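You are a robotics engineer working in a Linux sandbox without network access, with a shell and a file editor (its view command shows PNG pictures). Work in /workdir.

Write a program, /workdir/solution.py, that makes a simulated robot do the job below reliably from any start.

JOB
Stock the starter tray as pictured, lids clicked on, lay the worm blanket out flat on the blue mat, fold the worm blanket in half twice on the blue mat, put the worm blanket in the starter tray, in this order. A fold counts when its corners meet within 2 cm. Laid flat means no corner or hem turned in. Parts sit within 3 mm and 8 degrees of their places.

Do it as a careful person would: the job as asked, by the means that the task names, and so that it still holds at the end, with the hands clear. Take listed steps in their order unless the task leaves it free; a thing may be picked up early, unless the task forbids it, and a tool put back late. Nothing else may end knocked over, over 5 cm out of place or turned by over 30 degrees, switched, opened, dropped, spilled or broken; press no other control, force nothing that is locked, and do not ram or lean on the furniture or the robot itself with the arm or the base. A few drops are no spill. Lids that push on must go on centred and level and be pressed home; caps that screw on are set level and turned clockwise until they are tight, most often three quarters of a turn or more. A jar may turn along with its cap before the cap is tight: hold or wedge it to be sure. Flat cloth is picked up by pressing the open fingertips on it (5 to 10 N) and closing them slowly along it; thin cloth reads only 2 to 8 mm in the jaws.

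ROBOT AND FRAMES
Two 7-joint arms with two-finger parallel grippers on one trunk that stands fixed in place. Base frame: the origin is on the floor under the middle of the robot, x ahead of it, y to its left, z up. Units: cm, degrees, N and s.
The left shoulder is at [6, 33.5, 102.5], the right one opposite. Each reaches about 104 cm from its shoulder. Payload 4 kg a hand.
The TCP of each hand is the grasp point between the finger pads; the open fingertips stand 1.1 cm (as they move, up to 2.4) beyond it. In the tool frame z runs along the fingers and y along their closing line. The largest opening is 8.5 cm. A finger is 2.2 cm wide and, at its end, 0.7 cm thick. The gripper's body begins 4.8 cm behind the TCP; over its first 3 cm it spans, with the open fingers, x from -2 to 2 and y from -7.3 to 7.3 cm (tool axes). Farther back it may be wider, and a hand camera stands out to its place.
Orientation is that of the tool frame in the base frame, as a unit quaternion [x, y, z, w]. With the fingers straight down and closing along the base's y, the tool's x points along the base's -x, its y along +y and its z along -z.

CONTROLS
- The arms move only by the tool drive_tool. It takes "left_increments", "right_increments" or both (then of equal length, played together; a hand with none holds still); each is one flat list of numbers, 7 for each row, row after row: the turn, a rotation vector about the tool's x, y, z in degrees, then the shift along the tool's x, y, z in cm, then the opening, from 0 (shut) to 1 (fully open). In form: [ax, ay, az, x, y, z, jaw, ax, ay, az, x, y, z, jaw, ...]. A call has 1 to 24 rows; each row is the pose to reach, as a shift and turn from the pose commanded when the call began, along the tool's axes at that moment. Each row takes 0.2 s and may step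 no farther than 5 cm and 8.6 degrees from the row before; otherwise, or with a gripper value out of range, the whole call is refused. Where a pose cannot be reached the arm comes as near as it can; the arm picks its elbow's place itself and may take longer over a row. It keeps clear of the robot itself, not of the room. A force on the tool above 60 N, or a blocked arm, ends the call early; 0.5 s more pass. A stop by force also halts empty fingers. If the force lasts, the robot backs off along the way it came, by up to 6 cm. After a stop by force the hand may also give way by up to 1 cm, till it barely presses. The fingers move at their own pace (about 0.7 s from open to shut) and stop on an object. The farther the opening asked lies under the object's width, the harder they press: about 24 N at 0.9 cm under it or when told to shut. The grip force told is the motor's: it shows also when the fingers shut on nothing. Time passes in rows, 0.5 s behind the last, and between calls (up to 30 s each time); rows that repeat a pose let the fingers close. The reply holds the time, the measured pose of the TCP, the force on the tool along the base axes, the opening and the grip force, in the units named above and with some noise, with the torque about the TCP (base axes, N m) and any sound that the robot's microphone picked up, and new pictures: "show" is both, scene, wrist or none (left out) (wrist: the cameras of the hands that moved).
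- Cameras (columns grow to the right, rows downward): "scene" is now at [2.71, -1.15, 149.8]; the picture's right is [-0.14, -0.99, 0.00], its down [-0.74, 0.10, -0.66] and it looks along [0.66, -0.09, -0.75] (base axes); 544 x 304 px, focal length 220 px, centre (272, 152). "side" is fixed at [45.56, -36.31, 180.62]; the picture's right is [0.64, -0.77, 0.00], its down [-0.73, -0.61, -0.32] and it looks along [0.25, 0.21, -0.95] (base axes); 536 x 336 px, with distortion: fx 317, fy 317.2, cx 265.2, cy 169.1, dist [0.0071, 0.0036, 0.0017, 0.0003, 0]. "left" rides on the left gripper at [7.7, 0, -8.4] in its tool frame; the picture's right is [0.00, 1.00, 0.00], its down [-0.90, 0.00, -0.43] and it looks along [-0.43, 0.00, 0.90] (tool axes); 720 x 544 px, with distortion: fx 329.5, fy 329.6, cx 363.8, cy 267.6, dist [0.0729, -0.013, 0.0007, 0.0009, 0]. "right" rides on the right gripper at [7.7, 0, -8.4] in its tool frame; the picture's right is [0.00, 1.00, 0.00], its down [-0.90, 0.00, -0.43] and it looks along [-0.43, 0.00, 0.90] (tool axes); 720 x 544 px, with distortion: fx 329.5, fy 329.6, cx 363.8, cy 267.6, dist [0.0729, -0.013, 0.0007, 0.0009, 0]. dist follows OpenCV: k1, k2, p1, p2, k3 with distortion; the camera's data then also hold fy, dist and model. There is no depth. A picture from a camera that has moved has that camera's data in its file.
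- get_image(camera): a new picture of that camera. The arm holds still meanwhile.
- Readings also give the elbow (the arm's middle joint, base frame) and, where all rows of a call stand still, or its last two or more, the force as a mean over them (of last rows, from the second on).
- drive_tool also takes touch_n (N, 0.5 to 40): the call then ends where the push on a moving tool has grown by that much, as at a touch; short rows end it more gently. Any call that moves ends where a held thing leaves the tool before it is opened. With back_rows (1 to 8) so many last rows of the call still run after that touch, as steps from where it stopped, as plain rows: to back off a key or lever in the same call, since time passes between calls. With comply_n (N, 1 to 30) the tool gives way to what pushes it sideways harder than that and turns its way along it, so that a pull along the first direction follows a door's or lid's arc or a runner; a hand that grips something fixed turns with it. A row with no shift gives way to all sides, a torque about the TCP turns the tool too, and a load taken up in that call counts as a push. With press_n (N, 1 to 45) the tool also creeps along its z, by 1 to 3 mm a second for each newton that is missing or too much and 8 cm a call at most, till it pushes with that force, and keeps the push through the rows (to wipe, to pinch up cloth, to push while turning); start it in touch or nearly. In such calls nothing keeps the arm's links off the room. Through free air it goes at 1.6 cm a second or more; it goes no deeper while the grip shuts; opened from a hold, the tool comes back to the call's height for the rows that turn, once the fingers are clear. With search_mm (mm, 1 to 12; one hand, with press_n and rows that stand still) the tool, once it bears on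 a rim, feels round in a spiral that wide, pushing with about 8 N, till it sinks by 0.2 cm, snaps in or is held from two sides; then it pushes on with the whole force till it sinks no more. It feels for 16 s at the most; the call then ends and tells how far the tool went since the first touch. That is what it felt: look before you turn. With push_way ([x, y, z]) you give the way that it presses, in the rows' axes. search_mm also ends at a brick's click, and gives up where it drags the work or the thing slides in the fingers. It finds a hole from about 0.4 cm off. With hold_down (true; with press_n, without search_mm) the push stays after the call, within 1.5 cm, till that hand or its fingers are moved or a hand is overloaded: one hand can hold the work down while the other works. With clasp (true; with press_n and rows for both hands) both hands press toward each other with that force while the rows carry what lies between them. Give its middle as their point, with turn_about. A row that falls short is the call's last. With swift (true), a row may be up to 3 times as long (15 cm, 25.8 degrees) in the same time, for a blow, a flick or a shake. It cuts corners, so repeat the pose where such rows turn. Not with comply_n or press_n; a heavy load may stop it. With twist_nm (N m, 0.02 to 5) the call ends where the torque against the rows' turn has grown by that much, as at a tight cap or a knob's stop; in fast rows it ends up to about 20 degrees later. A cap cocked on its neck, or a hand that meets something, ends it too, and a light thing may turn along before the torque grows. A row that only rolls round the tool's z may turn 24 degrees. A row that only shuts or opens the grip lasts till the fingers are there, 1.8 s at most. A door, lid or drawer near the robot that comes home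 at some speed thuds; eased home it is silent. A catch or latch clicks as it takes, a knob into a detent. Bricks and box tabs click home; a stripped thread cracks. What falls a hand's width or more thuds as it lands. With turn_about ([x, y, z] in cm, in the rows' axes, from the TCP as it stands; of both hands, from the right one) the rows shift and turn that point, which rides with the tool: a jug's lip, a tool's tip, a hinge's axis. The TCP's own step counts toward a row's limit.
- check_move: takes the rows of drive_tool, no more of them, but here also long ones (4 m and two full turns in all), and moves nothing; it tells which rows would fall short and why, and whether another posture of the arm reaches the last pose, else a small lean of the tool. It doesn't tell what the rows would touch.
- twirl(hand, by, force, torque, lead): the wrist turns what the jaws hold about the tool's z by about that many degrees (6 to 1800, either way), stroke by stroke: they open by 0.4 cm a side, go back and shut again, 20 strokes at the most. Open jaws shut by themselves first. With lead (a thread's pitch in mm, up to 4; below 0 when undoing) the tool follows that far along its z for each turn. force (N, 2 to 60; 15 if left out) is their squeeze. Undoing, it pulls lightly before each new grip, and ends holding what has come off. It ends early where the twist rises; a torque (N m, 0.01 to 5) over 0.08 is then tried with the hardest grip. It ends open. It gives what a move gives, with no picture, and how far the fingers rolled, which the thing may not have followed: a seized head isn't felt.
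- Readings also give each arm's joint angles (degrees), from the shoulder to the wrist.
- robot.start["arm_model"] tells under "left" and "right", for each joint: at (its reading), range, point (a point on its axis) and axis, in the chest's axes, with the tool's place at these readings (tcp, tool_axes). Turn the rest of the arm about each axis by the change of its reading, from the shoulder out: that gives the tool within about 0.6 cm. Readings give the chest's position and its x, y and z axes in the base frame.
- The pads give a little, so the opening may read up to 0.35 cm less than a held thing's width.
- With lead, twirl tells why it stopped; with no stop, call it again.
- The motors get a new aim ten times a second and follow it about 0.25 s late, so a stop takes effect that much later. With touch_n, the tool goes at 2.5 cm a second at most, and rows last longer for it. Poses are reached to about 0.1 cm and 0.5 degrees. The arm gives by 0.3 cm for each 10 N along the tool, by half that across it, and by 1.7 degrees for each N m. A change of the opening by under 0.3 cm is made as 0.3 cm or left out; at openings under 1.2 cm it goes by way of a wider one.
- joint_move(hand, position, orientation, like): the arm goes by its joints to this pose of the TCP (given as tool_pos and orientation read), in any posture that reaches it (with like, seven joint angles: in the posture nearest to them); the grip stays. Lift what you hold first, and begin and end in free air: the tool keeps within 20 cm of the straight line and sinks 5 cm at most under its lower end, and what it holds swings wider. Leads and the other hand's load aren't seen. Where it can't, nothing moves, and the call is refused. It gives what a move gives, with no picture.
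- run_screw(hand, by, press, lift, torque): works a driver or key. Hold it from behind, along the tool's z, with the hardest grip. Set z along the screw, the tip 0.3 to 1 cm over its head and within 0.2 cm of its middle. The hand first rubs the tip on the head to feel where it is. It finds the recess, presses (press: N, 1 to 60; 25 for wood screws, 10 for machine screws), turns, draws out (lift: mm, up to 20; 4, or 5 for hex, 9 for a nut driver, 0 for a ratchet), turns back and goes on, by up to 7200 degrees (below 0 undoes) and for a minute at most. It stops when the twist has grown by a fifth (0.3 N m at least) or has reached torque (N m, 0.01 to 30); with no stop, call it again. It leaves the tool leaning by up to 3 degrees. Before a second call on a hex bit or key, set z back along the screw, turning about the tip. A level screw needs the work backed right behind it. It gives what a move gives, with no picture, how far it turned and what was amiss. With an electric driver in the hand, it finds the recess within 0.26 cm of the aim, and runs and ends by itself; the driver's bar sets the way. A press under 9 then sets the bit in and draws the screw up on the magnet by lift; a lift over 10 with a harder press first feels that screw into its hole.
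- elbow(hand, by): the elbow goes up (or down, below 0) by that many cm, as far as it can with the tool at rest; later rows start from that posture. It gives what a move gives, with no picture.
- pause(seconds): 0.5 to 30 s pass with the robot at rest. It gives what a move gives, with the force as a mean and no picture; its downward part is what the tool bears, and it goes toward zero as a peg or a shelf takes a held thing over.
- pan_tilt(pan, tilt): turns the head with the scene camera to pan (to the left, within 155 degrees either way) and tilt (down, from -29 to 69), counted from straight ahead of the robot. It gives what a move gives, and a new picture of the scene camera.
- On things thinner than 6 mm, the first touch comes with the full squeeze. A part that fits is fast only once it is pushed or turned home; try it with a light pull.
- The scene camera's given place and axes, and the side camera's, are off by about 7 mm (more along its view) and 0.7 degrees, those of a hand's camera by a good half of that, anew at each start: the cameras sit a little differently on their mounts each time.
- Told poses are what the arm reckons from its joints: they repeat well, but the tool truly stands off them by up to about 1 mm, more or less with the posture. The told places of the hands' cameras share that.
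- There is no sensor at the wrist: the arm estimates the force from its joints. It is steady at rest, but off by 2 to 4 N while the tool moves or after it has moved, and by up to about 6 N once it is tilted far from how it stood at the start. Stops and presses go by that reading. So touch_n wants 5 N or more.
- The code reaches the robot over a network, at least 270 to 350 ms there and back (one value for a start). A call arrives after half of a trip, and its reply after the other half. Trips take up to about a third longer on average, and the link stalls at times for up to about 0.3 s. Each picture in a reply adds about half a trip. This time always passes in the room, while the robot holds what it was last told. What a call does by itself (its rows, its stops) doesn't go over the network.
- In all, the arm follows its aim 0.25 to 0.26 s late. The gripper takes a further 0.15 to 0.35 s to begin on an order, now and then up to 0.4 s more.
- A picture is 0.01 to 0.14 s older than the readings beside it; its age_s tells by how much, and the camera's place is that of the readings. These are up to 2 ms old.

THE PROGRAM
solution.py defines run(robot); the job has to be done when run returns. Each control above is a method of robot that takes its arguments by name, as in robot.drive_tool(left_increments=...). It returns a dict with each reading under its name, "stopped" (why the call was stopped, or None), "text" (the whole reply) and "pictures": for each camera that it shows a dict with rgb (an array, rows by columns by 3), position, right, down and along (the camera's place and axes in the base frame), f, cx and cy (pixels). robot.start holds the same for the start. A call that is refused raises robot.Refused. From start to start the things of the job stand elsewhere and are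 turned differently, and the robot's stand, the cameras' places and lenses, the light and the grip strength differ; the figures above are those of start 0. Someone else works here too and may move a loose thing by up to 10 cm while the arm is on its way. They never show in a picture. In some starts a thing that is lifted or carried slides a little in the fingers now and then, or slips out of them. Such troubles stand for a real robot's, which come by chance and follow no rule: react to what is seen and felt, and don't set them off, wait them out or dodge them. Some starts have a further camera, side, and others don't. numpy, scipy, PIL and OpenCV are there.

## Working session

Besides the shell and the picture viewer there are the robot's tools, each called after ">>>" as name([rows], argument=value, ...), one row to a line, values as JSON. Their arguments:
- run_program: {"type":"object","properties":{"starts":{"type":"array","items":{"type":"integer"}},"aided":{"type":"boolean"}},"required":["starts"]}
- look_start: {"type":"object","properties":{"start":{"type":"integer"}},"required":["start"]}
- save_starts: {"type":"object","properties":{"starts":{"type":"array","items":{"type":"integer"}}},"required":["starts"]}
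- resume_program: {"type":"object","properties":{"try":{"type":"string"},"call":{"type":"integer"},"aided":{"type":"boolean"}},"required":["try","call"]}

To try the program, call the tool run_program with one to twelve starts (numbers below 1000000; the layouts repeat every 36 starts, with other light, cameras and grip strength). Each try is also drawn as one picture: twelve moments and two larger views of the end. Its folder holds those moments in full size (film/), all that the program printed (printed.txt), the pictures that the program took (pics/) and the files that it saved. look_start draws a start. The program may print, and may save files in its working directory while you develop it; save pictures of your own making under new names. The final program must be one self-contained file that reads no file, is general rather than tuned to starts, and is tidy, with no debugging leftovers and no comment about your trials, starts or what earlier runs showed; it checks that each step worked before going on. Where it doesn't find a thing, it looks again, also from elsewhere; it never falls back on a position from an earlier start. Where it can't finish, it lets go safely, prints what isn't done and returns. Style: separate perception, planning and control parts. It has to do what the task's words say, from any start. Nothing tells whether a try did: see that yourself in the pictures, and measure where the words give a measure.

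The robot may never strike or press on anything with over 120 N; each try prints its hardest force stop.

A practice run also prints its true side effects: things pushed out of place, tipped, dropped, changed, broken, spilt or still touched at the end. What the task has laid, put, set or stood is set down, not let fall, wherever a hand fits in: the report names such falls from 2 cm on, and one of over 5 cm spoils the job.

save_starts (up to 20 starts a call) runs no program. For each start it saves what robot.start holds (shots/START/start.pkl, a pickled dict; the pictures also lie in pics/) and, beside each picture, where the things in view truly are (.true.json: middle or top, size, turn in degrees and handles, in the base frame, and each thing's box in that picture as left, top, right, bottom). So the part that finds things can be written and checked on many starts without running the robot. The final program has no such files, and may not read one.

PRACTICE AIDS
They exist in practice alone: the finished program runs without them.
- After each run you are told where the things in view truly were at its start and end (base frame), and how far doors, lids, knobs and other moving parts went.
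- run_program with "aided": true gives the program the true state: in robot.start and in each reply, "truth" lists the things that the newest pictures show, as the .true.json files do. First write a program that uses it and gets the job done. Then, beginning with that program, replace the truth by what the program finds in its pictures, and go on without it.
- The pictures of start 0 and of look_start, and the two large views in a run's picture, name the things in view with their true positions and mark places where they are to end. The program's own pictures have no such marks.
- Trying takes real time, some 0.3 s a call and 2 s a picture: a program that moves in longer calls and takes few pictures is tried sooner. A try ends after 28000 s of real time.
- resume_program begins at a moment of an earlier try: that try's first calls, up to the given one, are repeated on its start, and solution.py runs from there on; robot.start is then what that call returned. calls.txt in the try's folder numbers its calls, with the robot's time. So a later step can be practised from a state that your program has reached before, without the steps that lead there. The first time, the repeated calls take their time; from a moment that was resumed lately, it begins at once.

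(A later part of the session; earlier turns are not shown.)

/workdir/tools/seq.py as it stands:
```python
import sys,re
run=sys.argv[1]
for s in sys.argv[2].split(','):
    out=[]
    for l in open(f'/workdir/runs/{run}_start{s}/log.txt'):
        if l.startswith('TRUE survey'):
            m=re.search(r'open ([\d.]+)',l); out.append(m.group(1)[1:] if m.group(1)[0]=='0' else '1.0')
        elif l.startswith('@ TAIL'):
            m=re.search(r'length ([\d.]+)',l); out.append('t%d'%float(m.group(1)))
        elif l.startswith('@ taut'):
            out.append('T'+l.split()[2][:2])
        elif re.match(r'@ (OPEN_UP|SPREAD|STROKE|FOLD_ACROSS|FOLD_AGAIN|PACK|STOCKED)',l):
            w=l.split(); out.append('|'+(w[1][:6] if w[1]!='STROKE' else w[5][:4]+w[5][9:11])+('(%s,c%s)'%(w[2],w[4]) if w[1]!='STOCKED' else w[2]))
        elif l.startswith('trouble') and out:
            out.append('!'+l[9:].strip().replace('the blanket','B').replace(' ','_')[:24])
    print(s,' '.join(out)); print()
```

>>> run_program(starts=[36,37,38,39,40,41,42,43,44,45,46,47], aided=true)

```text
start 36: the program ran to its end; ended at 1428 s after 597 calls; force stops 0; side effects: blanket is still touched; picture: runs/030_start36/film.png
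truly, at the start (base frame, cm): green feed jar middle [62.9, -15.8, 76.7], turned -85.0 degrees; blue grit jar middle [63.0, -23.9, 76.7], turned -110.0 degrees; red lime jar middle [62.4, -34.8, 76.7], turned -53.0 degrees; worm tea bottle middle [55.7, -34.5, 78.2], turned 18.0 degrees; green jar lid middle [56.0, -26.8, 74.7], turned -94.0 degrees; blue jar lid middle [58.3, -41.3, 74.7], turned -87.0 degrees; red jar lid middle [56.0, -19.4, 74.7], turned -64.0 degrees; yellow bottle cap middle [57.1, -13.7, 74.8], turned -80.0 degrees; worm blanket middle [67.0, 6.8, 76.3], its own corners [[65.1, 10.3, 74.3], [60.9, -3.6, 75.1], [66.4, 13.2, 79.0], [67.2, 19.8, 74.3]], 23% lying open; blue mat top [71.5, 9.5, 74.2], turned -90.0 degrees; starter tray top [78.0, -26.3, 74.4], turned -90.0 degrees; red bug viewer middle [57.5, 36.0, 76.0], turned -90.0 degrees; yellow bug viewer middle [57.5, 44.5, 76.0], turned -90.0 degrees; starter tray middle [78.0, -29.5, 75.5], turned -90.0 degrees; green t-shirt middle [76.2, 41.9, 76.6], its own corners (two of the hem, then the upper outer ends) [[78.0, 41.1, 74.1], [74.6, 47.0, 74.1], [72.4, 50.6, 74.5], [82.8, 34.6, 74.1]], the middle of its top edge [76.2, 53.4, 74.1], 23% lying open
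truly, at the end (base frame, cm): green feed jar middle [85.7, -42.8, 77.1], turned -100.0 degrees; blue grit jar middle [80.6, -42.8, 77.1], turned -119.0 degrees; red lime jar middle [75.5, -42.8, 77.1], turned -53.0 degrees; worm tea bottle middle [70.3, -42.7, 78.6], turned 16.0 degrees; green jar lid middle [85.7, -42.8, 79.7], turned -104.0 degrees; blue jar lid middle [80.6, -42.8, 79.7], turned -77.0 degrees; red jar lid middle [75.5, -42.8, 79.7], turned -89.0 degrees; yellow bottle cap middle [70.3, -42.7, 82.7], turned -102.0 degrees; worm blanket middle [62.3, 20.4, 75.4], its own corners [[66.9, 23.8, 74.8], [66.8, 24.4, 75.4], [67.7, 24.3, 76.1], [68.1, 24.3, 77.2]], 14% lying open; blue mat top [71.5, 9.5, 74.2], turned -90.0 degrees; starter tray top [78.0, -26.3, 74.4], turned -90.0 degrees; red bug viewer middle [57.5, 36.0, 76.0], turned -90.0 degrees; yellow bug viewer middle [57.5, 44.5, 76.0], turned -90.0 degrees; green t-shirt middle [76.2, 41.9, 76.6], its own corners (two of the hem, then the upper outer ends) [[78.0, 41.1, 74.1], [74.6, 47.0, 74.1], [72.4, 50.6, 74.5], [82.8, 34.6, 74.1]], the middle of its top edge [76.2, 53.4, 74.1], 23% lying open
CRASH SystemError: out of time

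start 37: the program ran to its end; ended at 1462 s after 619 calls; force stops 0; side effects: blanket is still touched; picture: runs/030_start37/film.png
truly, at the start (base frame, cm): green feed jar middle [56.2, -21.9, 76.7], turned 167.0 degrees; blue grit jar middle [62.6, -31.5, 76.7], turned -56.0 degrees; red lime jar middle [53.0, -36.0, 76.7], turned 114.0 degrees; worm tea bottle middle [59.9, -38.9, 78.2], turned -172.0 degrees; green jar lid middle [54.7, -29.5, 74.7], turned -78.0 degrees; blue jar lid middle [54.6, -45.9, 74.7], turned 143.0 degrees; red jar lid middle [62.3, -16.9, 74.7], turned -1.0 degrees; yellow bottle cap middle [54.4, -16.1, 74.8], turned 33.0 degrees; worm blanket middle [73.8, 14.2, 76.2], its own corners [[71.5, 17.3, 74.3], [68.8, 3.6, 76.8], [74.2, 19.9, 77.4], [75.2, 27.4, 74.3]], 25% lying open; blue mat top [71.5, 9.5, 74.2], turned -90.0 degrees; starter tray top [78.0, -26.3, 74.4], turned -90.0 degrees; red bug viewer middle [57.5, 36.0, 76.0], turned -90.0 degrees; starter tray middle [78.0, -29.5, 75.5], turned -90.0 degrees; yellow bug viewer middle [57.5, 44.5, 76.0], turned -90.0 degrees; green t-shirt middle [76.2, 41.9, 76.6], its own corners (two of the hem, then the upper outer ends) [[78.0, 41.1, 74.1], [74.6, 47.0, 74.1], [72.4, 50.6, 74.5], [82.8, 34.6, 74.1]], the middle of its top edge [76.2, 53.4, 74.1], 23% lying open
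truly, at the end (base frame, cm): green feed jar middle [85.7, -42.8, 77.1], turned 155.0 degrees; blue grit jar middle [80.6, -42.9, 77.1], turned -89.0 degrees; red lime jar middle [75.5, -42.8, 77.1], turned 120.0 degrees; worm tea bottle middle [70.4, -42.8, 78.6], turned -167.0 degrees; green jar lid middle [85.7, -42.8, 79.7], turned -79.0 degrees; blue jar lid middle [80.6, -42.9, 79.7], turned 161.0 degrees; red jar lid middle [75.5, -42.8, 79.7], turned -15.0 degrees; yellow bottle cap middle [70.4, -42.8, 82.7], turned 14.0 degrees; worm blanket middle [63.5, 25.6, 117.1], its own corners [[65.1, 21.7, 110.0], [64.7, 22.6, 109.5], [64.5, 26.6, 116.2], [61.5, 19.6, 111.8]], 14% lying open; blue mat top [71.5, 9.5, 74.2], turned -90.0 degrees; starter tray top [78.0, -26.3, 74.4], turned -90.0 degrees; red bug viewer middle [57.5, 36.0, 76.0], turned -90.0 degrees; yellow bug viewer middle [57.5, 44.5, 76.0], turned -90.0 degrees; green t-shirt middle [76.2, 41.9, 76.6], its own corners (two of the hem, then the upper outer ends) [[78.0, 41.1, 74.1], [74.6, 47.0, 74.1], [72.4, 50.6, 74.5], [82.8, 34.6, 74.1]], the middle of its top edge [76.2, 53.4, 74.1], 23% lying open
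CRASH SystemError: out of time

start 38: the program ran to its end; ended at 1353 s after 556 calls; force stops 0; side effects: blanket is still touched; picture: runs/030_start38/film.png
truly, at the start (base frame, cm): green feed jar middle [62.5, -16.5, 76.7], turned -84.0 degrees; blue grit jar middle [61.1, -29.1, 76.7], turned -111.0 degrees; red lime jar middle [61.3, -35.8, 76.7], turned -116.0 degrees; worm tea bottle middle [60.8, -43.6, 78.2], turned -37.0 degrees; green jar lid middle [54.6, -27.0, 74.7], turned 87.0 degrees; blue jar lid middle [53.8, -37.4, 74.7], turned 82.0 degrees; red jar lid middle [55.7, -20.3, 74.7], turned -159.0 degrees; yellow bottle cap middle [51.6, -10.4, 74.8], turned -30.0 degrees; worm blanket middle [70.2, 10.4, 76.2], its own corners [[70.4, 14.2, 74.3], [62.2, 1.4, 75.8], [74.7, 15.4, 77.3], [77.6, 21.6, 74.3]], 23% lying open; starter tray top [78.0, -26.3, 74.4], turned -90.0 degrees; red bug viewer middle [57.5, 36.0, 76.0], turned -90.0 degrees; starter tray middle [78.0, -29.5, 75.5], turned -90.0 degrees; yellow bug viewer middle [57.5, 44.5, 76.0], turned -90.0 degrees
truly, at the end (base frame, cm): green feed jar middle [85.8, -42.8, 77.1], turned -100.0 degrees; blue grit jar middle [80.7, -42.8, 77.1], turned -88.0 degrees; red lime jar middle [75.6, -42.9, 77.1], turned -84.0 degrees; worm tea bottle middle [70.5, -42.8, 78.6], turned -29.0 degrees; green jar lid middle [85.8, -42.8, 79.7], turned 87.0 degrees; blue jar lid middle [80.7, -42.8, 79.7], turned 86.0 degrees; red jar lid middle [75.6, -42.9, 79.7], turned -168.0 degrees; yellow bottle cap middle [70.5, -42.8, 82.7], turned -57.0 degrees; worm blanket middle [60.5, -11.5, 102.1], its own corners [[59.8, -8.4, 85.8], [64.7, -13.6, 99.1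], [65.3, -13.6, 98.7], [66.8, -11.0, 101.8]], 10% lying open; blue mat top [71.5, 9.5, 74.2], turned -90.0 degrees; starter tray top [78.0, -26.3, 74.4], turned -90.0 degrees; starter tray middle [78.0, -29.5, 75.5], turned -90.0 degrees
CRASH SystemError: out of time

start 39: the program ran to its end; ended at 1550 s after 619 calls; force stops 0; side effects: kit lime lid is still touched; blanket is still touched; picture: runs/030_start39/film.png
truly, at the start (base frame, cm): green feed jar middle [63.0, -21.7, 76.7], turned -83.0 degrees; blue grit jar middle [62.4, -29.8, 76.7], turned -148.0 degrees; red lime jar middle [61.0, -38.6, 76.7], turned -44.0 degrees; worm tea bottle middle [59.6, -46.3, 78.2], turned -117.0 degrees; green jar lid middle [55.5, -30.8, 74.7], turned -100.0 degrees; blue jar lid middle [54.8, -37.8, 74.7], turned -176.0 degrees; red jar lid middle [55.0, -17.9, 74.7], turned -80.0 degrees; yellow bottle cap middle [52.2, -12.2, 74.8], turned 44.0 degrees; worm blanket middle [70.3, 7.3, 76.4], its own corners [[70.7, 11.7, 74.4], [61.2, -0.3, 74.5], [76.3, 12.4, 77.2], [79.4, 17.7, 74.3]], 23% lying open; blue mat top [71.5, 9.5, 74.2], turned -90.0 degrees; starter tray top [78.0, -26.3, 74.4], turned -90.0 degrees; starter tray middle [78.0, -29.5, 75.5], turned -90.0 degrees; red bug viewer middle [57.5, 36.0, 76.0], turned -90.0 degrees
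truly, at the end (base frame, cm): green feed jar middle [74.1, -25.8, 76.2], turned 13.0 degrees; blue grit jar middle [62.4, -29.8, 76.7], turned -148.0 degrees; red lime jar middle [61.0, -38.6, 76.7], turned -44.0 degrees; worm tea bottle middle [59.6, -46.3, 78.2], turned -117.0 degrees; green jar lid middle [55.5, -30.8, 74.7], turned -100.0 degrees; blue jar lid middle [54.8, -37.8, 74.7], turned -176.0 degrees; red jar lid middle [81.8, -7.4, 75.6], turned -57.0 degrees; yellow bottle cap middle [52.2, -12.2, 74.8], turned 44.0 degrees; worm blanket middle [68.3, 24.8, 75.9], its own corners [[60.0, 22.2, 75.1], [82.6, 26.8, 74.8], [70.7, 27.9, 74.4], [58.6, 30.2, 74.9]], 25% lying open; blue mat top [71.5, 9.5, 74.2], turned -90.0 degrees; starter tray top [78.0, -26.3, 74.4], turned -90.0 degrees; green t-shirt middle [76.2, 41.9, 76.6], its own corners (two of the hem, then the upper outer ends) [[78.0, 41.1, 74.1], [74.6, 47.0, 74.1], [72.4, 50.6, 74.5], [82.8, 34.6, 74.1]], the middle of its top edge [76.2, 53.4, 74.1], 23% lying open; starter tray middle [78.0, -29.5, 75.5], turned -90.0 degrees; red bug viewer middle [57.5, 36.0, 76.0], turned -90.0 degrees; starter kit leaflet middle [101.3, -28.0, 87.3], turned -92.0 degrees; yellow bug viewer middle [57.5, 44.5, 76.0], turned -90.0 degrees
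CRASH SystemError: out of time

start 40: the program ran to its end; ended at 1515 s after 633 calls; force stops 0; side effects: blanket is still touched; picture: runs/030_start40/film.png
truly, at the start (base frame, cm): green feed jar middle [57.4, -19.1, 76.7], turned 126.0 degrees; blue grit jar middle [62.6, -27.2, 76.7], turned -95.0 degrees; red lime jar middle [63.6, -33.0, 76.7], turned -85.0 degrees; worm tea bottle middle [60.3, -38.9, 78.2], turned -88.0 degrees; green jar lid middle [55.0, -26.6, 74.7], turned -89.0 degrees; blue jar lid middle [53.9, -37.4, 74.7], turned -128.0 degrees; red jar lid middle [61.7, -1.0, 74.9], turned -102.0 degrees; yellow bottle cap middle [56.3, -43.7, 74.8], turned 88.0 degrees; worm blanket middle [72.6, 7.7, 76.2], its own corners [[70.7, 10.3, 74.4], [70.2, -5.5, 74.9], [70.4, 14.7, 78.8], [73.8, 18.9, 75.0]], 22% lying open; blue mat top [71.5, 9.5, 74.2], turned -90.0 degrees; starter tray top [78.0, -26.3, 74.4], turned -90.0 degrees; red bug viewer middle [57.5, 36.0, 76.0], turned -90.0 degrees; starter tray middle [78.0, -29.5, 75.5], turned -90.0 degrees; yellow bug viewer middle [57.5, 44.5, 76.0], turned -90.0 degrees
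truly, at the end (base frame, cm): green feed jar middle [85.6, -42.7, 77.1], turned 175.0 degrees; blue grit jar middle [80.7, -42.8, 77.1], turned -60.0 degrees; red lime jar middle [75.5, -42.9, 77.1], turned -110.0 degrees; worm tea bottle middle [70.3, -42.9, 78.6], turned -80.0 degrees; green jar lid middle [85.6, -42.7, 79.7], turned -100.0 degrees; blue jar lid middle [80.7, -42.8, 79.7], turned -124.0 degrees; red jar lid middle [75.5, -42.9, 79.7], turned -132.0 degrees; yellow bottle cap middle [70.3, -42.9, 82.7], turned 101.0 degrees; worm blanket middle [63.8, -13.8, 102.9], its own corners [[60.2, -9.9, 122.4], [58.1, -10.8, 92.2], [64.4, -16.1, 81.4], [67.1, -15.8, 102.9]], 11% lying open; blue mat top [71.5, 9.5, 74.2], turned -90.0 degrees; starter tray top [78.0, -26.3, 74.4], turned -90.0 degrees; starter tray middle [78.1, -29.5, 75.5], turned -90.0 degrees
CRASH SystemError: out of time

start 41: the program ran to its end; ended at 1541 s after 654 calls; force stops 0; side effects: blanket is still touched; picture: runs/030_start41/film.png
truly, at the start (base frame, cm): green feed jar middle [63.0, -18.2, 76.7], turned -120.0 degrees; blue grit jar middle [63.9, -26.7, 76.7], turned -91.0 degrees; red lime jar middle [59.2, -34.1, 76.7], turned -101.0 degrees; worm tea bottle middle [62.4, -42.0, 78.2], turned 149.0 degrees; green jar lid middle [54.8, -27.6, 74.7], turned 39.0 degrees; blue jar lid middle [54.6, -42.8, 74.7], turned -114.0 degrees; red jar lid middle [55.1, -20.7, 74.7], turned -87.0 degrees; yellow bottle cap middle [51.9, -8.2, 74.8], turned 26.0 degrees; worm blanket middle [75.8, 4.3, 76.2], its own corners [[76.3, 8.3, 74.3], [65.9, -3.1, 74.5], [74.9, 6.1, 79.2], [85.8, 14.8, 74.3]], 23% lying open; blue mat top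 [71.5, 9.5, 74.2], turned -90.0 degrees; starter tray top [78.0, -26.3, 74.4], turned -90.0 degrees; red bug viewer middle [57.5, 36.0, 76.0], turned -90.0 degrees; starter tray middle [78.0, -29.5, 75.5], turned -90.0 degrees; yellow bug viewer middle [57.5, 44.5, 76.0], turned -90.0 degrees
truly, at the end (base frame, cm): green feed jar middle [85.6, -42.8, 77.1], turned -134.0 degrees; blue grit jar middle [80.7, -42.8, 77.1], turned -96.0 degrees; red lime jar middle [75.5, -42.7, 77.1], turned -103.0 degrees; worm tea bottle middle [70.3, -42.8, 78.6], turned 157.0 degrees; green jar lid middle [85.6, -42.8, 79.7], turned 38.0 degrees; blue jar lid middle [80.7, -42.8, 79.7], turned -104.0 degrees; red jar lid middle [75.5, -42.7, 79.7], turned -103.0 degrees; yellow bottle cap middle [70.3, -42.8, 82.7], turned -10.0 degrees; worm blanket middle [62.3, 23.6, 86.9], its own corners [[65.5, 27.4, 80.6], [64.7, 25.9, 82.8], [63.1, 18.3, 82.0], [63.1, 20.6, 79.5]], 12% lying open; blue mat top [71.5, 9.5, 74.2], turned -90.0 degrees; starter tray top [78.1, -26.3, 74.4], turned -90.0 degrees; red bug viewer middle [57.5, 36.0, 76.0], turned -90.0 degrees; yellow bug viewer middle [57.5, 44.5, 76.0], turned -90.0 degrees; green t-shirt middle [76.2, 41.9, 76.6], its own corners (two of the hem, then the upper outer ends) [[78.0, 41.1, 74.1], [74.6, 47.0, 74.1], [72.4, 50.6, 74.5], [82.8, 34.6, 74.1]], the middle of its top edge [76.2, 53.4, 74.1], 23% lying open; starter tray middle [78.1, -29.5, 75.5], turned -90.0 degrees
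CRASH SystemError: out of time

start 42: the program ran to its end; ended at 1306 s after 558 calls; force stops 0; side effects: none; picture: runs/030_start42/film.png
truly, at the start (base frame, cm): green feed jar middle [62.9, -19.2, 76.7], turned -175.0 degrees; blue grit jar middle [62.0, -26.2, 76.7], turned -94.0 degrees; red lime jar middle [62.8, -37.0, 76.7], turned -96.0 degrees; worm tea bottle middle [55.0, -36.7, 78.2], turned -155.0 degrees; green jar lid middle [55.6, -28.7, 74.7], turned -174.0 degrees; blue jar lid middle [61.3, -43.8, 74.7], turned 157.0 degrees; red jar lid middle [55.0, -19.0, 74.7], turned -75.0 degrees; yellow bottle cap middle [54.1, -13.1, 74.8], turned -90.0 degrees; worm blanket middle [67.9, 9.2, 76.1], its own corners [[66.6, 12.9, 74.3], [64.6, -2.0, 74.3], [63.5, 12.7, 78.4], [71.4, 23.0, 74.3]], 23% lying open; blue mat top [71.5, 9.5, 74.2], turned -90.0 degrees; starter tray top [78.0, -26.3, 74.4], turned -90.0 degrees; red bug viewer middle [57.5, 36.0, 76.0], turned -90.0 degrees; starter tray middle [78.0, -29.5, 75.5], turned -90.0 degrees; yellow bug viewer middle [57.5, 44.5, 76.0], turned -90.0 degrees
truly, at the end (base frame, cm): green feed jar middle [85.8, -42.8, 77.1], turned -169.0 degrees; blue grit jar middle [80.6, -42.7, 77.1], turned -105.0 degrees; red lime jar middle [75.4, -42.7, 77.1], turned -89.0 degrees; worm tea bottle middle [70.5, -42.8, 78.6], turned -150.0 degrees; green jar lid middle [85.8, -42.8, 79.7], turned -178.0 degrees; blue jar lid middle [80.6, -42.7, 79.7], turned 167.0 degrees; red jar lid middle [75.4, -42.7, 79.7], turned -113.0 degrees; yellow bottle cap middle [70.5, -42.8, 82.7], turned -115.0 degrees; worm blanket middle [63.0, -2.0, 76.5], its own corners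 [[67.0, 4.6, 74.3], [64.9, -0.1, 74.5], [68.0, 1.5, 74.3], [67.0, -3.2, 74.3]], 18% lying open; blue mat top [71.5, 9.5, 74.2], turned -90.0 degrees; starter tray top [78.0, -26.3, 74.4], turned -90.0 degrees; red bug viewer middle [57.5, 35.7, 76.0], turned -89.0 degrees; yellow bug viewer middle [57.5, 44.5, 76.0], turned -90.0 degrees; starter tray middle [78.0, -29.5, 75.5], turned -90.0 degrees; green t-shirt middle [76.2, 41.9, 76.6], its own corners (two of the hem, then the upper outer ends) [[78.0, 41.1, 74.1], [74.6, 47.0, 74.1], [72.4, 50.6, 74.5], [82.8, 34.6, 74.1]], the middle of its top edge [76.2, 53.4, 74.1], 23% lying open; starter kit leaflet middle [101.1, -23.1, 87.3], turned -91.0 degrees
CRASH SystemError: out of time

start 43: the program ran to its end; ended at 1601 s after 597 calls; force stops 0; side effects: blanket is still touched; picture: runs/030_start43/film.png
truly, at the start (base frame, cm): green feed jar middle [51.9, 3.8, 76.8], turned 10.0 degrees; blue grit jar middle [62.5, -28.3, 76.7], turned -92.0 degrees; red lime jar middle [52.9, -41.4, 76.7], turned -14.0 degrees; worm tea bottle middle [59.5, -43.9, 78.2], turned 139.0 degrees; green jar lid middle [56.1, -25.9, 74.7], turned -76.0 degrees; blue jar lid middle [61.3, -35.7, 74.7], turned -133.0 degrees; red jar lid middle [62.5, -18.5, 74.7], turned 130.0 degrees; yellow bottle cap middle [55.9, -16.7, 74.8], turned -150.0 degrees; worm blanket middle [75.5, 2.9, 76.1], its own corners [[73.3, 6.1, 74.3], [74.0, -9.1, 74.4], [74.8, 11.3, 76.9], [75.3, 16.7, 74.3]], 24% lying open; blue mat top [71.5, 9.5, 74.2], turned -90.0 degrees; starter tray top [78.0, -26.3, 74.4], turned -90.0 degrees; red bug viewer middle [57.5, 36.0, 76.0], turned -90.0 degrees; yellow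 bug viewer middle [57.5, 44.5, 76.0], turned -90.0 degrees; green t-shirt middle [76.2, 41.9, 76.6], its own corners (two of the hem, then the upper outer ends) [[78.0, 41.1, 74.1], [74.6, 47.0, 74.1], [72.4, 50.6, 74.5], [82.8, 34.6, 74.1]], the middle of its top edge [76.2, 53.4, 74.1], 23% lying open; starter tray middle [78.0, -29.5, 75.5], turned -90.0 degrees
truly, at the end (base frame, cm): green feed jar middle [85.9, -42.9, 77.1], turned -40.0 degrees; blue grit jar middle [80.9, -42.9, 77.1], turned -97.0 degrees; red lime jar middle [75.7, -42.9, 77.1], turned -4.0 degrees; worm tea bottle middle [70.5, -42.9, 78.6], turned 149.0 degrees; green jar lid middle [50.8, -27.5, 74.7], turned -94.0 degrees; blue jar lid middle [61.3, -35.7, 74.7], turned -133.0 degrees; red jar lid middle [62.6, -20.0, 74.7], turned 119.0 degrees; yellow bottle cap middle [55.8, -16.7, 74.8], turned -151.0 degrees; worm blanket middle [62.4, -16.2, 82.9], its own corners [[62.4, -20.7, 79.6], [60.5, -18.8, 83.2], [58.3, -20.8, 74.1], [62.2, -13.8, 74.1]], 10% lying open; blue mat top [71.5, 9.5, 74.2], turned -90.0 degrees; starter tray top [78.2, -26.4, 74.4], turned -90.0 degrees; starter tray middle [78.2, -29.6, 75.5], turned -90.0 degrees; red bug viewer middle [57.5, 36.0, 76.0], turned -90.0 degrees; yellow bug viewer middle [57.5, 44.5, 76.0], turned -90.0 degrees; green t-shirt middle [76.2, 41.9, 76.6], its own corners (two of the hem, then the upper outer ends) [[78.0, 41.1, 74.1], [74.6, 47.0, 74.1], [72.4, 50.6, 74.5], [82.8, 34.6, 74.1]], the middle of its top edge [76.2, 53.4, 74.1], 23% lying open; starter kit leaflet middle [102.9, -31.6, 87.3], turned -90.0 degrees
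CRASH SystemError: out of time

start 44: the program ran to its end; ended at 1520 s after 634 calls; force stops 0; side effects: blanket is still touched; picture: runs/030_start44/film.png
truly, at the start (base frame, cm): green feed jar middle [62.5, -38.2, 76.7], turned -13.0 degrees; blue grit jar middle [61.5, -21.0, 76.7], turned 179.0 degrees; red lime jar middle [62.2, -27.9, 76.7], turned -83.0 degrees; worm tea bottle middle [56.2, -42.9, 78.2], turned 32.0 degrees; green jar lid middle [55.9, -27.6, 74.7], turned -90.0 degrees; blue jar lid middle [54.6, -35.2, 74.7], turned -82.0 degrees; red jar lid middle [55.5, -19.4, 74.7], turned 8.0 degrees; yellow bottle cap middle [61.8, -15.5, 74.8], turned -74.0 degrees; worm blanket middle [69.1, 6.5, 76.6], its own corners [[67.1, 10.7, 75.2], [64.0, -2.0, 76.5], [71.3, 10.5, 77.5], [68.9, 20.2, 74.5]], 20% lying open; blue mat top [71.5, 9.5, 74.2], turned -90.0 degrees; starter tray top [78.0, -26.3, 74.4], turned -90.0 degrees; red bug viewer middle [57.5, 36.0, 76.0], turned -90.0 degrees; starter tray middle [78.0, -29.5, 75.5], turned -90.0 degrees; yellow bug viewer middle [57.5, 44.5, 76.0], turned -90.0 degrees; green t-shirt middle [76.2, 41.9, 76.6], its own corners (two of the hem, then the upper outer ends) [[78.0, 41.1, 74.1], [74.6, 47.0, 74.1], [72.4, 50.6, 74.5], [82.8, 34.6, 74.1]], the middle of its top edge [76.2, 53.4, 74.1], 23% lying open
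truly, at the end (base frame, cm): green feed jar middle [85.6, -42.8, 77.1], turned -20.0 degrees; blue grit jar middle [80.6, -42.8, 77.1], turned -160.0 degrees; red lime jar middle [75.4, -42.8, 77.1], turned -90.0 degrees; worm tea bottle middle [70.3, -42.8, 78.6], turned 39.0 degrees; green jar lid middle [85.6, -42.8, 79.7], turned -98.0 degrees; blue jar lid middle [80.6, -42.8, 79.7], turned -77.0 degrees; red jar lid middle [75.4, -42.8, 79.7], turned -11.0 degrees; yellow bottle cap middle [70.3, -42.8, 82.7], turned -99.0 degrees; worm blanket middle [69.3, 5.7, 74.8], its own corners [[81.3, 15.0, 74.4], [80.6, 14.7, 75.0], [57.3, 15.1, 75.1], [57.2, 15.1, 74.3]], 45% lying open; blue mat top [71.5, 9.5, 74.2], turned -90.0 degrees; starter tray top [78.0, -26.3, 74.4], turned -90.0 degrees; red bug viewer middle [57.5, 36.0, 76.0], turned -90.0 degrees; starter tray middle [78.0, -29.5, 75.5], turned -90.0 degrees; green t-shirt middle [76.2, 41.9, 76.6], its own corners (two of the hem, then the upper outer ends) [[78.0, 41.1, 74.1], [74.6, 47.0, 74.1], [72.4, 50.6, 74.5], [82.8, 34.6, 74.1]], the middle of its top edge [76.2, 53.4, 74.1], 23% lying open; yellow bug viewer middle [57.5, 44.5, 76.0], turned -90.0 degrees; starter kit leaflet middle [102.2, -30.2, 87.3], turned -92.0 degrees
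CRASH SystemError: out of time

start 45: the program ran to its end; ended at 1706 s after 709 calls; force stops 0; side effects: blanket is still touched; picture: runs/030_start45/film.png
truly, at the start (base frame, cm): green feed jar middle [61.7, -16.5, 76.7], turned -93.0 degrees; blue grit jar middle [61.6, -31.9, 76.7], turned 113.0 degrees; red lime jar middle [60.4, -38.4, 76.7], turned 156.0 degrees; worm tea bottle middle [56.0, -45.2, 78.2], turned 107.0 degrees; green jar lid middle [63.3, -22.9, 74.7], turned -20.0 degrees; blue jar lid middle [53.7, -35.3, 74.7], turned -52.0 degrees; red jar lid middle [55.9, -22.7, 74.7], turned 101.0 degrees; yellow bottle cap middle [56.3, -16.4, 74.8], turned -113.0 degrees; worm blanket middle [69.5, 8.7, 76.3], its own corners [[68.1, 12.4, 74.3], [64.3, -2.2, 74.3], [66.4, 12.8, 80.0], [72.6, 20.5, 74.3]], 23% lying open; blue mat top [71.5, 9.5, 74.2], turned -90.0 degrees; starter tray top [78.0, -26.3, 74.4], turned -90.0 degrees; red bug viewer middle [57.5, 36.0, 76.0], turned -90.0 degrees; yellow bug viewer middle [57.5, 44.5, 76.0], turned -90.0 degrees; starter tray middle [78.0, -29.5, 75.5], turned -90.0 degrees
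truly, at the end (base frame, cm): green feed jar middle [85.6, -42.7, 77.1], turned -108.0 degrees; blue grit jar middle [80.5, -42.8, 77.1], turned 76.0 degrees; red lime jar middle [75.4, -42.8, 77.1], turned 137.0 degrees; worm tea bottle middle [70.3, -42.9, 78.6], turned 124.0 degrees; green jar lid middle [85.6, -42.7, 79.7], turned -31.0 degrees; blue jar lid middle [80.5, -42.8, 79.7], turned -51.0 degrees; red jar lid middle [75.4, -42.8, 79.7], turned 92.0 degrees; yellow bottle cap middle [70.3, -42.9, 82.7], turned -131.0 degrees; worm blanket middle [69.1, 5.8, 74.6], its own corners [[56.8, 15.3, 74.3], [57.9, 15.4, 75.5], [81.1, 15.2, 75.4], [80.9, 14.1, 75.2]], 48% lying open; blue mat top [71.5, 9.5, 74.2], turned -90.0 degrees; starter tray top [78.0, -26.3, 74.4], turned -90.0 degrees; red bug viewer middle [57.5, 36.0, 76.0], turned -90.0 degrees; green t-shirt middle [76.2, 41.9, 76.6], its own corners (two of the hem, then the upper outer ends) [[78.0, 41.1, 74.1], [74.6, 47.0, 74.1], [72.4, 50.6, 74.5], [82.8, 34.6, 74.1]], the middle of its top edge [76.2, 53.4, 74.1], 23% lying open; yellow bug viewer middle [57.5, 44.5, 76.0], turned -90.0 degrees; starter tray middle [78.0, -29.5, 75.5], turned -90.0 degrees
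CRASH SystemError: out of time

start 46: the program ran to its end; ended at 1429 s after 574 calls; force stops 0; side effects: blanket is still touched; picture: runs/030_start46/film.png
truly, at the start (base frame, cm): green feed jar middle [54.8, -32.1, 76.7], turned 165.0 degrees; blue grit jar middle [60.6, -23.6, 76.7], turned -96.0 degrees; red lime jar middle [62.1, -29.6, 76.7], turned -74.0 degrees; worm tea bottle middle [60.4, -17.6, 78.2], turned -18.0 degrees; green jar lid middle [53.5, -13.5, 74.8], turned -144.0 degrees; blue jar lid middle [61.4, -38.3, 74.7], turned 103.0 degrees; red jar lid middle [53.9, -43.7, 74.7], turned 113.0 degrees; yellow bottle cap middle [53.8, -19.3, 74.8], turned -166.0 degrees; worm blanket middle [74.6, 12.2, 76.3], its own corners [[72.9, 15.4, 74.4], [64.8, 5.0, 76.1], [81.7, 16.3, 75.0], [79.3, 23.1, 74.4]], 25% lying open; blue mat top [71.5, 9.5, 74.2], turned -90.0 degrees; starter tray top [78.0, -26.3, 74.4], turned -90.0 degrees; starter tray middle [78.0, -29.5, 75.5], turned -90.0 degrees; red bug viewer middle [57.5, 36.0, 76.0], turned -90.0 degrees
truly, at the end (base frame, cm): green feed jar middle [85.7, -42.8, 77.1], turned 165.0 degrees; blue grit jar middle [80.6, -42.8, 77.1], turned -164.0 degrees; red lime jar middle [75.4, -42.8, 77.1], turned -77.0 degrees; worm tea bottle middle [70.4, -42.8, 78.6], turned -33.0 degrees; green jar lid middle [85.7, -42.8, 79.7], turned 166.0 degrees; blue jar lid middle [80.6, -42.8, 79.7], turned 105.0 degrees; red jar lid middle [75.4, -42.8, 79.7], turned 124.0 degrees; yellow bottle cap middle [70.4, -42.8, 82.7], turned 179.0 degrees; worm blanket middle [61.8, 16.9, 79.9], its own corners [[61.9, 26.4, 74.3], [59.1, -0.6, 75.0], [68.1, 7.8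, 76.6], [63.4, 29.4, 81.8]], 25% lying open; blue mat top [71.5, 9.5, 74.2], turned -90.0 degrees; starter tray top [78.0, -26.3, 74.4], turned -90.0 degrees; red bug viewer middle [57.5, 36.0, 76.0], turned -90.0 degrees; yellow bug viewer middle [57.5, 44.5, 76.0], turned -90.0 degrees; green t-shirt middle [76.2, 41.9, 76.6], its own corners (two of the hem, then the upper outer ends) [[78.0, 41.1, 74.1], [74.6, 47.0, 74.1], [72.4, 50.6, 74.5], [82.8, 34.6, 74.1]], the middle of its top edge [76.2, 53.4, 74.1], 23% lying open; starter tray middle [78.0, -29.5, 75.5], turned -90.0 degrees
CRASH SystemError: out of time

start 47: the program ran to its end; ended at 1385 s after 551 calls; force stops 0; side effects: blanket is still touched; picture: runs/030_start47/film.png
truly, at the start (base frame, cm): green feed jar middle [63.0, -16.1, 76.7], turned 33.0 degrees; blue grit jar middle [63.0, -23.6, 76.7], turned -90.0 degrees; red lime jar middle [62.3, -46.4, 76.7], turned 171.0 degrees; worm tea bottle middle [61.3, -31.1, 78.2], turned -154.0 degrees; green jar lid middle [55.0, -34.1, 74.7], turned -104.0 degrees; blue jar lid middle [55.7, -41.2, 74.7], turned 137.0 degrees; red jar lid middle [54.4, -19.5, 74.7], turned -83.0 degrees; yellow bottle cap middle [57.1, -13.3, 74.8], turned -88.0 degrees; worm blanket middle [78.8, 13.9, 76.3], its own corners [[77.4, 17.8, 74.4], [71.9, 3.8, 74.3], [85.1, 19.5, 75.8], [82.3, 25.9, 74.7]], 24% lying open; blue mat top [71.5, 9.5, 74.2], turned -90.0 degrees; starter tray top [78.0, -26.3, 74.4], turned -90.0 degrees; red bug viewer middle [57.5, 36.0, 76.0], turned -90.0 degrees; starter tray middle [78.0, -29.5, 75.5], turned -90.0 degrees; yellow bug viewer middle [57.5, 44.5, 76.0], turned -90.0 degrees
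truly, at the end (base frame, cm): green feed jar middle [85.6, -42.7, 77.1], turned 17.0 degrees; blue grit jar middle [80.5, -42.8, 77.1], turned -131.0 degrees; red lime jar middle [75.4, -42.9, 77.1], turned -177.0 degrees; worm tea bottle middle [70.3, -42.8, 78.6], turned -155.0 degrees; green jar lid middle [85.6, -42.7, 79.7], turned -104.0 degrees; blue jar lid middle [80.5, -42.8, 79.7], turned 146.0 degrees; red jar lid middle [75.4, -42.9, 79.7], turned -102.0 degrees; yellow bottle cap middle [70.3, -42.8, 82.7], turned -108.0 degrees; worm blanket middle [60.3, 6.6, 74.7], its own corners [[55.5, -16.6, 75.8], [73.3, 14.3, 74.3], [55.7, 29.3, 76.4], [72.6, 1.3, 74.3]], 51% lying open; blue mat top [71.5, 9.5, 74.2], turned -90.0 degrees; starter tray top [78.0, -26.3, 74.4], turned -90.0 degrees; red bug viewer middle [57.5, 36.0, 76.0], turned -90.0 degrees; starter tray middle [78.0, -29.5, 75.5], turned -90.0 degrees; green t-shirt middle [76.2, 41.9, 76.6], its own corners (two of the hem, then the upper outer ends) [[78.0, 41.1, 74.1], [74.6, 47.0, 74.1], [72.4, 50.6, 74.5], [82.8, 34.6, 74.1]], the middle of its top edge [76.2, 53.4, 74.1], 23% lying open; yellow bug viewer middle [57.5, 44.5, 76.0], turned -90.0 degrees
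CRASH SystemError: out of time
```

```bash
cd /workdir; python tools/seq.py 030 36,37,38,39,40,41,42,43,44,45,46,47; for s in 36 37 38 39 40 41 42 43 44 45 46 47; do echo $s; grep -E "^done|TRUE END|GAVE UP" runs/030_start$s/log.txt | cut -c1-200; done
```

```text
36 |STOCKEt276 .23 |OPEN_U(t291,c167) t37 T40 .46 |OPEN_U(t384,c195) t43 T40 .55 |SPREAD(t465,c221) T31 .77 |SPREAD(t532,c240) T31 .83 |SPREAD(t585,c259) !stopped_in_row_2_(left_h T31 .84 |wipe(t634,c278) .89 |wipe(t651,c285) .9 |wipe(t666,c292) .92 |gath(t682,c299) .84 |wipe(t699,c306) .9 |wipe(t716,c313) .93 |wipe(t734,c320) .94 |wipe(t750,c327) .96 |unro_u(t766,c334) .91 |SPREAD(t781,c341) T33 .91 |wipe(t832,c359) .91 |wipe(t850,c366) .95 |unro_u(t867,c373) .91 |wipe(t881,c379) .96 |wipe(t897,c386) .98 |unro_u(t914,c393) .92 |wipe(t928,c399) .94 |wipe(t945,c406) 1.0 |FOLD_A(t961,c413) 1.0 |FOLD_A(t1000,c427) .51 |PACK(t1063,c452) .25 |dres(t1074,c458) .26 .26 !B_does_not_lie_as_it_sho .26 .26 |OPEN_U(t1145,c491) !B's_lowest_point_was_not !B's_lowest_point_was_not !B's_lowest_point_was_not .15 |OPEN_U(t1230,c524) !B's_lowest_point_was_not !B's_lowest_point_was_not !B's_lowest_point_was_not .14 |OPEN_U(t1321,c558) !B's_lowest_point_was_not !B's_lowest_point_was_not !B's_lowest_point_was_not .15 |OPEN_U(t1408,c592)

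37 |STOCKEt273 .25 |OPEN_U(t288,c167) t36 t45 T40 .56 |SPREAD(t404,c206) T34 .81 |SPREAD(t454,c225) T31 .86 |wipe(t508,c243) .88 |wipe(t524,c250) .9 |wipe(t541,c257) .9 |wipe(t557,c264) .92 |wipe(t575,c271) .93 |unro_u(t592,c278) .89 |wipe(t605,c284) .94 |wipe(t623,c291) .91 |wipe(t639,c298) .95 |unro_u(t655,c305) .92 |SPREAD(t669,c312) T32 .88 |wipe(t721,c330) .88 |wipe(t737,c337) .92 |wipe(t755,c344) .98 |wipe(t771,c351) 1.0 |unro_o(t787,c358) .98 |FOLD_A(t800,c364) .98 !stopped_in_row_6_(right_ |FOLD_A(t843,c379) .51 |dres(t848,c382) .5 |PACK(t925,c410) .26 |dres(t937,c416) .26 .27 |dres(t993,c437) .27 |dres(t1004,c443) .27 |dres(t1017,c449) .28 !B_does_not_lie_as_it_sho .28 .28 |OPEN_U(t1048,c467) !B's_lowest_point_was_not !B's_lowest_point_was_not !B's_lowest_point_was_not .19 |OPEN_U(t1136,c500) !B's_lowest_point_was_not !B's_lowest_point_was_not !B's_lowest_point_was_not .2 |OPEN_U(t1225,c534) !B's_lowest_point_was_not !B's_lowest_point_was_not !B's_lowest_point_was_not .19 |OPEN_U(t1316,c568) !B's_lowest_point_was_not !B's_lowest_point_was_not !B's_lowest_point_was_not .22 |OPEN_U(t1410,c602) !B's_lowest_point_was_not

38 |STOCKEt300 .23 |OPEN_U(t315,c181) t33 t38 T33 t36 T33 t39 T33 !two_opposite_corners_wer .24 |OPEN_U(t558,c265) t32 t42 T38 t37 T40 .49 |SPREAD(t744,c328) T31 .68 |SPREAD(t806,c347) T35 .93 |wipe(t872,c364) .97 |FOLD_A(t889,c371) .97 |FOLD_A(t928,c385) .52 |dres(t933,c388) .5 |dres(t946,c394) .5 !the_lower_layer_was_not_ |FOLD_A(t1021,c421) .5 |dres(t1024,c423) .5 |dres(t1037,c429) .5 |dres(t1050,c435) .5 |PACK(t1128,c462) .26 |dres(t1140,c468) .26 .26 |dres(t1193,c489) .26 .26 .26 |OPEN_U(t1231,c512) !B's_lowest_point_was_not !B's_lowest_point_was_not !B's_lowest_point_was_not .22 |OPEN_U(t1320,c545)

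39 .23 |OPEN_U(t266,c137) t36 t39 T23 t44 T40 .56 |SPREAD(t433,c192) T35 .86 |SPREAD(t491,c210) !B_is_not_where_it_was_se .86 |wipe(t509,c220) .89 |wipe(t524,c227) .9 |wipe(t541,c234) .91 |wipe(t556,c241) .92 |wipe(t573,c248) .93 |wipe(t590,c255) .92 |gath(t607,c262) .85 |wipe(t624,c269) .92 |wipe(t644,c276) .95 |wipe(t660,c283) .96 |SPREAD(t675,c291) T35 .95 |wipe(t733,c308) .98 |unro_u(t748,c315) .97 |wipe(t766,c323) .99 |unro_u(t782,c330) .97 |wipe(t799,c338) .99 |unro_u(t815,c345) .96 |wipe(t834,c353) .99 |unro_u(t851,c360) .93 |wipe(t871,c368) .98 |unro_u(t889,c375) .95 |SPREAD(t907,c384) T33 .95 |wipe(t962,c402) .99 |FOLD_A(t979,c409) .99 |FOLD_A(t1018,c423) .51 |dres(t1022,c426) .51 |dres(t1034,c432) .5 |PACK(t1100,c459) .27 |dres(t1111,c465) .26 .24 !B_does_not_lie_as_it_sho .24 .24 |OPEN_U(t1182,c498) t39 T34 t39 !B_is_not_where_it_was_se t39 T36 t40 T39 .51 |OPEN_U(t1396,c565) t35 t43 T40 .5 |SPREAD(t1518,c608) T35

40 |STOCKEt305 .22 |OPEN_U(t323,c185) t40 T39 .57 |SPREAD(t402,c211) T32 .77 |SPREAD(t452,c230) T35 .83 |wipe(t508,c247) .88 |wipe(t526,c254) .94 |wipe(t541,c261) .94 |wipe(t559,c268) .95 |gath(t575,c275) .88 |wipe(t591,c282) .96 |wipe(t606,c289) .95 |wipe(t625,c296) .95 |gath(t642,c303) .89 |wipe(t659,c310) .95 |SPREAD(t676,c318) !stopped_in_row_3_(left_h .63 |OPEN_U(t719,c335) t34 t43 T40 .5 |SPREAD(t857,c378) T31 .84 |SPREAD(t919,c397) T32 .82 |wipe(t975,c415) .92 |wipe(t992,c422) .93 |wipe(t1006,c429) .96 |wipe(t1023,c436) .99 |unro_u(t1039,c443) .96 |wipe(t1058,c451) 1.0 |unro_o(t1075,c458) .96 |wipe(t1087,c464) 1.0 |unro_o(t1104,c471) .98 |wipe(t1117,c477) .99 |SPREAD(t1135,c485) !the_fingers_did_not_catc .95 |SPREAD(t1173,c501) T32 .9 |wipe(t1226,c519) .97 |FOLD_A(t1242,c526) .97 |FOLD_A(t1280,c540) .49 |dres(t1285,c543) .49 |dres(t1298,c549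) .48 |dres(t1311,c555) .51 |dres(t1322,c561) .5 |dres(t1335,c567) .53 |dres(t1349,c573) .52 |dres(t1367,c581) !the_corners_of_the_fold_ .51 |OPEN_U(t1391,c593) t25 t31

41 |STOCKEt311 .23 |OPEN_U(t326,c183) t37 T40 .52 |SPREAD(t404,c209) T35 .83 |SPREAD(t458,c227) !stopped_in_row_5_(left_h !the_fingers_did_not_catc .82 |wipe(t495,c243) .9 |wipe(t512,c250) .88 |wipe(t529,c257) .91 |wipe(t547,c264) .89 |wipe(t564,c271) .92 |wipe(t582,c278) .91 |wipe(t598,c285) .91 |unro_u(t617,c292) .9 |wipe(t631,c298) .92 |wipe(t646,c305) .9 |SPREAD(t664,c313) T33 .82 |wipe(t718,c331) .88 |wipe(t737,c338) .9 |wipe(t756,c345) .91 |wipe(t773,c352) .94 |wipe(t791,c359) .95 |wipe(t809,c366) .98 |wipe(t826,c373) .98 |unro_u(t843,c380) .94 |wipe(t856,c386) .97 |wipe(t873,c393) .97 |SPREAD(t890,c401) T35 .95 |wipe(t942,c418) 1.0 |FOLD_A(t959,c425) 1.0 |FOLD_A(t996,c439) .5 |dres(t1001,c442) .49 |dres(t1014,c448) .5 |dres(t1026,c454) .5 |PACK(t1101,c482) .26 |dres(t1113,c488) .25 .25 |dres(t1171,c509) .26 |dres(t1184,c515) .26 |dres(t1198,c521) .26 !B_does_not_lie_as_it_sho .26 .26 |OPEN_U(t1231,c539) !B's_lowest_point_was_not !B's_lowest_point_was_not !B's_lowest_point_was_not .21 |OPEN_U(t1320,c572) !B's_lowest_point_was_not !B's_lowest_point_was_not !B's_lowest_point_was_not .17 |OPEN_U(t1410,c606) !B's_lowest_point_was_not !B's_lowest_point_was_not !B's_lowest_point_was_not .16 |OPEN_U(t1502,c640) !B's_lowest_point_was_not

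42 |STOCKEt275 .23 |OPEN_U(t291,c167) t41 T40 .53 |SPREAD(t366,c193) T31 .78 |SPREAD(t416,c212) T35 .8 |wipe(t464,c229) .91 |wipe(t479,c236) .98 |unro_u(t498,c243) .92 |wipe(t512,c249) .98 |wipe(t528,c256) .99 |FOLD_A(t544,c263) .99 |FOLD_A(t589,c277) .5 |PACK(t652,c302) .25 .27 |dres(t706,c323) .27 |dres(t717,c329) .27 |dres(t729,c335) .27 .27 .27 |OPEN_U(t770,c358) !B's_lowest_point_was_not !B's_lowest_point_was_not !B's_lowest_point_was_not .21 |OPEN_U(t863,c391) !B's_lowest_point_was_not !B's_lowest_point_was_not !B's_lowest_point_was_not .17 |OPEN_U(t954,c425) !B's_lowest_point_was_not !B's_lowest_point_was_not !B's_lowest_point_was_not .14 |OPEN_U(t1041,c459) !B's_lowest_point_was_not !B's_lowest_point_was_not !B's_lowest_point_was_not .17 |OPEN_U(t1127,c493) !B's_lowest_point_was_not !B's_lowest_point_was_not !B's_lowest_point_was_not .16 |OPEN_U(t1218,c527) !B's_lowest_point_was_not !B's_lowest_point_was_not !B's_lowest_point_was_not

43 .24 |OPEN_U(t896,c342) t32 t46 T40 .56 |SPREAD(t1022,c385) T35 .94 |wipe(t1079,c402) 1.0 |FOLD_A(t1096,c409) 1.0 |FOLD_A(t1130,c423) .52 |dres(t1135,c426) .51 |dres(t1149,c432) .5 |PACK(t1225,c460) .26 .26 !B_does_not_lie_as_it_sho .26 .26 |OPEN_U(t1298,c493) t26 t32 t30 t31 !two_opposite_corners_wer .23 |OPEN_U(t1525,c573) !B's_lowest_point_was_not !B's_lowest_point_was_not

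44 |STOCKEt324 .2 |OPEN_U(t341,c193) t40 T40 .56 |SPREAD(t421,c219) T32 .82 |SPREAD(t474,c238) !stopped_in_row_3_(left_h T35 .86 |wipe(t526,c256) .93 |wipe(t541,c263) .99 |wipe(t559,c270) .98 |wipe(t574,c277) .99 |unro_u(t591,c284) .97 |wipe(t609,c292) 1.0 |FOLD_A(t624,c299) 1.0 |FOLD_A(t664,c313) .5 |PACK(t733,c338) .26 |dres(t746,c344) .26 |dres(t759,c350) .25 .26 |dres(t815,c373) .27 |dres(t826,c379) .26 |dres(t839,c385) .26 !B_does_not_lie_as_it_sho .26 .26 |OPEN_U(t873,c403) !B's_lowest_point_was_not !B's_lowest_point_was_not !B's_lowest_point_was_not .21 |OPEN_U(t963,c436) !B's_lowest_point_was_not !B's_lowest_point_was_not !B's_lowest_point_was_not .18 |OPEN_U(t1060,c470) t22 t41 T40 .56 |OPEN_U(t1196,c512) t48 T34 t46 T40 .54 |SPREAD(t1319,c554) !stopped_in_row_4_(left_h T33 .89 |wipe(t1372,c573) .98 |unro_u(t1389,c580) .95 |wipe(t1402,c586) .98 |wipe(t1416,c593) 1.0 |FOLD_A(t1435,c600) 1.0 |FOLD_A(t1472,c614) .5

45 |STOCKEt270 .23 |OPEN_U(t285,c167) t38 T40 .51 |SPREAD(t359,c193) T35 .93 |wipe(t414,c210) .99 |unro_u(t431,c217) .94 |wipe(t448,c225) 1.0 |FOLD_A(t468,c232) 1.0 |FOLD_A(t510,c246) .5 |dres(t515,c249) .53 |dres(t527,c255) .51 |PACK(t604,c285) .24 .25 |dres(t656,c306) .25 .25 .25 |OPEN_U(t690,c329) t44 T40 .53 |SPREAD(t763,c354) !stopped_in_row_1_(left_h T32 .89 |wipe(t834,c373) .96 |wipe(t851,c380) .99 |unro_u(t869,c387) .97 |wipe(t887,c395) .99 |unro_o(t902,c402) .97 |wipe(t920,c410) .98 |unro_u(t936,c417) .96 |wipe(t954,c425) .98 |unro_u(t974,c432) .97 |wipe(t994,c440) .98 |SPREAD(t1009,c448) T35 .9 |wipe(t1062,c465) .97 |wipe(t1077,c472) 1.0 |unro_u(t1096,c479) .97 |wipe(t1116,c487) 1.0 |FOLD_A(t1130,c494) 1.0 |FOLD_A(t1170,c508) .51 |PACK(t1238,c533) .26 |dres(t1250,c539) .28 !B_does_not_lie_as_it_sho .28 |OPEN_U(t1273,c552) t24 t47 T40 .57 |SPREAD(t1400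,c594) !stopped_in_row_2_(right_ T35 .91 |wipe(t1455,c612) .99 |unro_u(t1472,c619) .95 |SPREAD(t1490,c628) T35 .88 |wipe(t1548,c645) .98 |unro_u(t1564,c652) .95 |wipe(t1581,c660) 1.0 |unro_u(t1599,c667) .96 |wipe(t1616,c675) 1.0 |FOLD_A(t1632,c682) 1.0 |FOLD_A(t1673,c696) .51

46 |STOCKEt276 .25 |OPEN_U(t295,c167) t26 t36 t47 T40 .55 |OPEN_U(t466,c222) t44 T40 .56 |OPEN_U(t550,c247) t26 t46 T40 .55 |SPREAD(t689,c290) T32 .8 |SPREAD(t751,c309) T35 .88 |wipe(t801,c326) .95 |wipe(t817,c333) .99 |wipe(t834,c340) .99 |wipe(t850,c347) .99 |FOLD_A(t869,c354) .99 |FOLD_A(t909,c368) .5 |PACK(t973,c393) .26 |dres(t985,c399) .25 .26 |dres(t1039,c420) .26 |dres(t1051,c426) .26 |dres(t1063,c432) .25 .25 .25 |OPEN_U(t1103,c455) !B's_lowest_point_was_not !B's_lowest_point_was_not !B's_lowest_point_was_not .2 |OPEN_U(t1196,c488) !B's_lowest_point_was_not !B's_lowest_point_was_not !B's_lowest_point_was_not .17 |OPEN_U(t1282,c522) !B's_lowest_point_was_not !B's_lowest_point_was_not !B's_lowest_point_was_not .18 |OPEN_U(t1369,c556) t35

47 |STOCKEt283 .24 |OPEN_U(t299,c167) !B's_lowest_point_was_not !B's_lowest_point_was_not !B's_lowest_point_was_not .21 |OPEN_U(t384,c201) t40 T37 t42 T40 .53 |SPREAD(t516,c244) T35 .84 |SPREAD(t584,c262) T31 .86 |wipe(t636,c280) .94 |wipe(t652,c287) .98 |wipe(t670,c294) .96 |wipe(t684,c301) .99 |unro_o(t702,c308) .98 |wipe(t722,c316) .99 |unro_o(t740,c323) .98 |wipe(t758,c331) .97 |wipe(t776,c338) .98 |unro_o(t792,c345) .96 |SPREAD(t809,c354) !stopped_in_row_11_(left_ .45 |OPEN_U(t848,c371) !B's_lowest_point_was_not !B's_lowest_point_was_not !B's_lowest_point_was_not .19 |OPEN_U(t948,c405) t31 t41 T36 t36 T34 t38 T35 !two_opposite_corners_wer .18 |OPEN_U(t1193,c486) t33 t34 t37 T40 .5 |SPREAD(t1372,c546)

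36
37
38
done
TRUE END [[84.1, -18.7, 74.5], [84.6, -20.1, 75.9], [84.8, -19.8, 76.5], [84.4, -20.4, 76.6]] open 0.26 top 76.6 dist [2.0, 0.7, 0.7, 2.7, 2.4, 0.8]
39
@ STOCK GAVE UP the green jar was not found {'green': 0, 'blue': 0, 'red': 0, 'yellow': 0}
40
41
42
done
TRUE END [[81.6, -17.4, 74.5], [82.3, -17.6, 74.5], [83.0, -18.0, 75.1], [81.7, -18.3, 75.7]] open 0.27 top 76.0 dist [0.7, 1.0, 1.5, 1.5, 1.6, 1.5]
43
@ STOCK GAVE UP the green lid would not go home {'green': 1, 'blue': 1, 'red': 1, 'yellow': 1}
44
45
done
TRUE END [[81.7, -16.8, 75.3], [83.2, -17.5, 74.7], [83.1, -17.1, 74.5], [81.6, -17.7, 74.5]] open 0.25 top 76.7 dist [1.8, 0.5, 1.6, 1.2, 1.6, 1.6]
46
done
TRUE END [[83.2, -17.1, 75.1], [83.9, -17.5, 75.2], [83.5, -17.4, 74.5], [82.6, -18.1, 74.5]] open 0.25 top 76.3 dist [0.8, 0.8, 1.1, 1.3, 0.7, 1.6]
47
```

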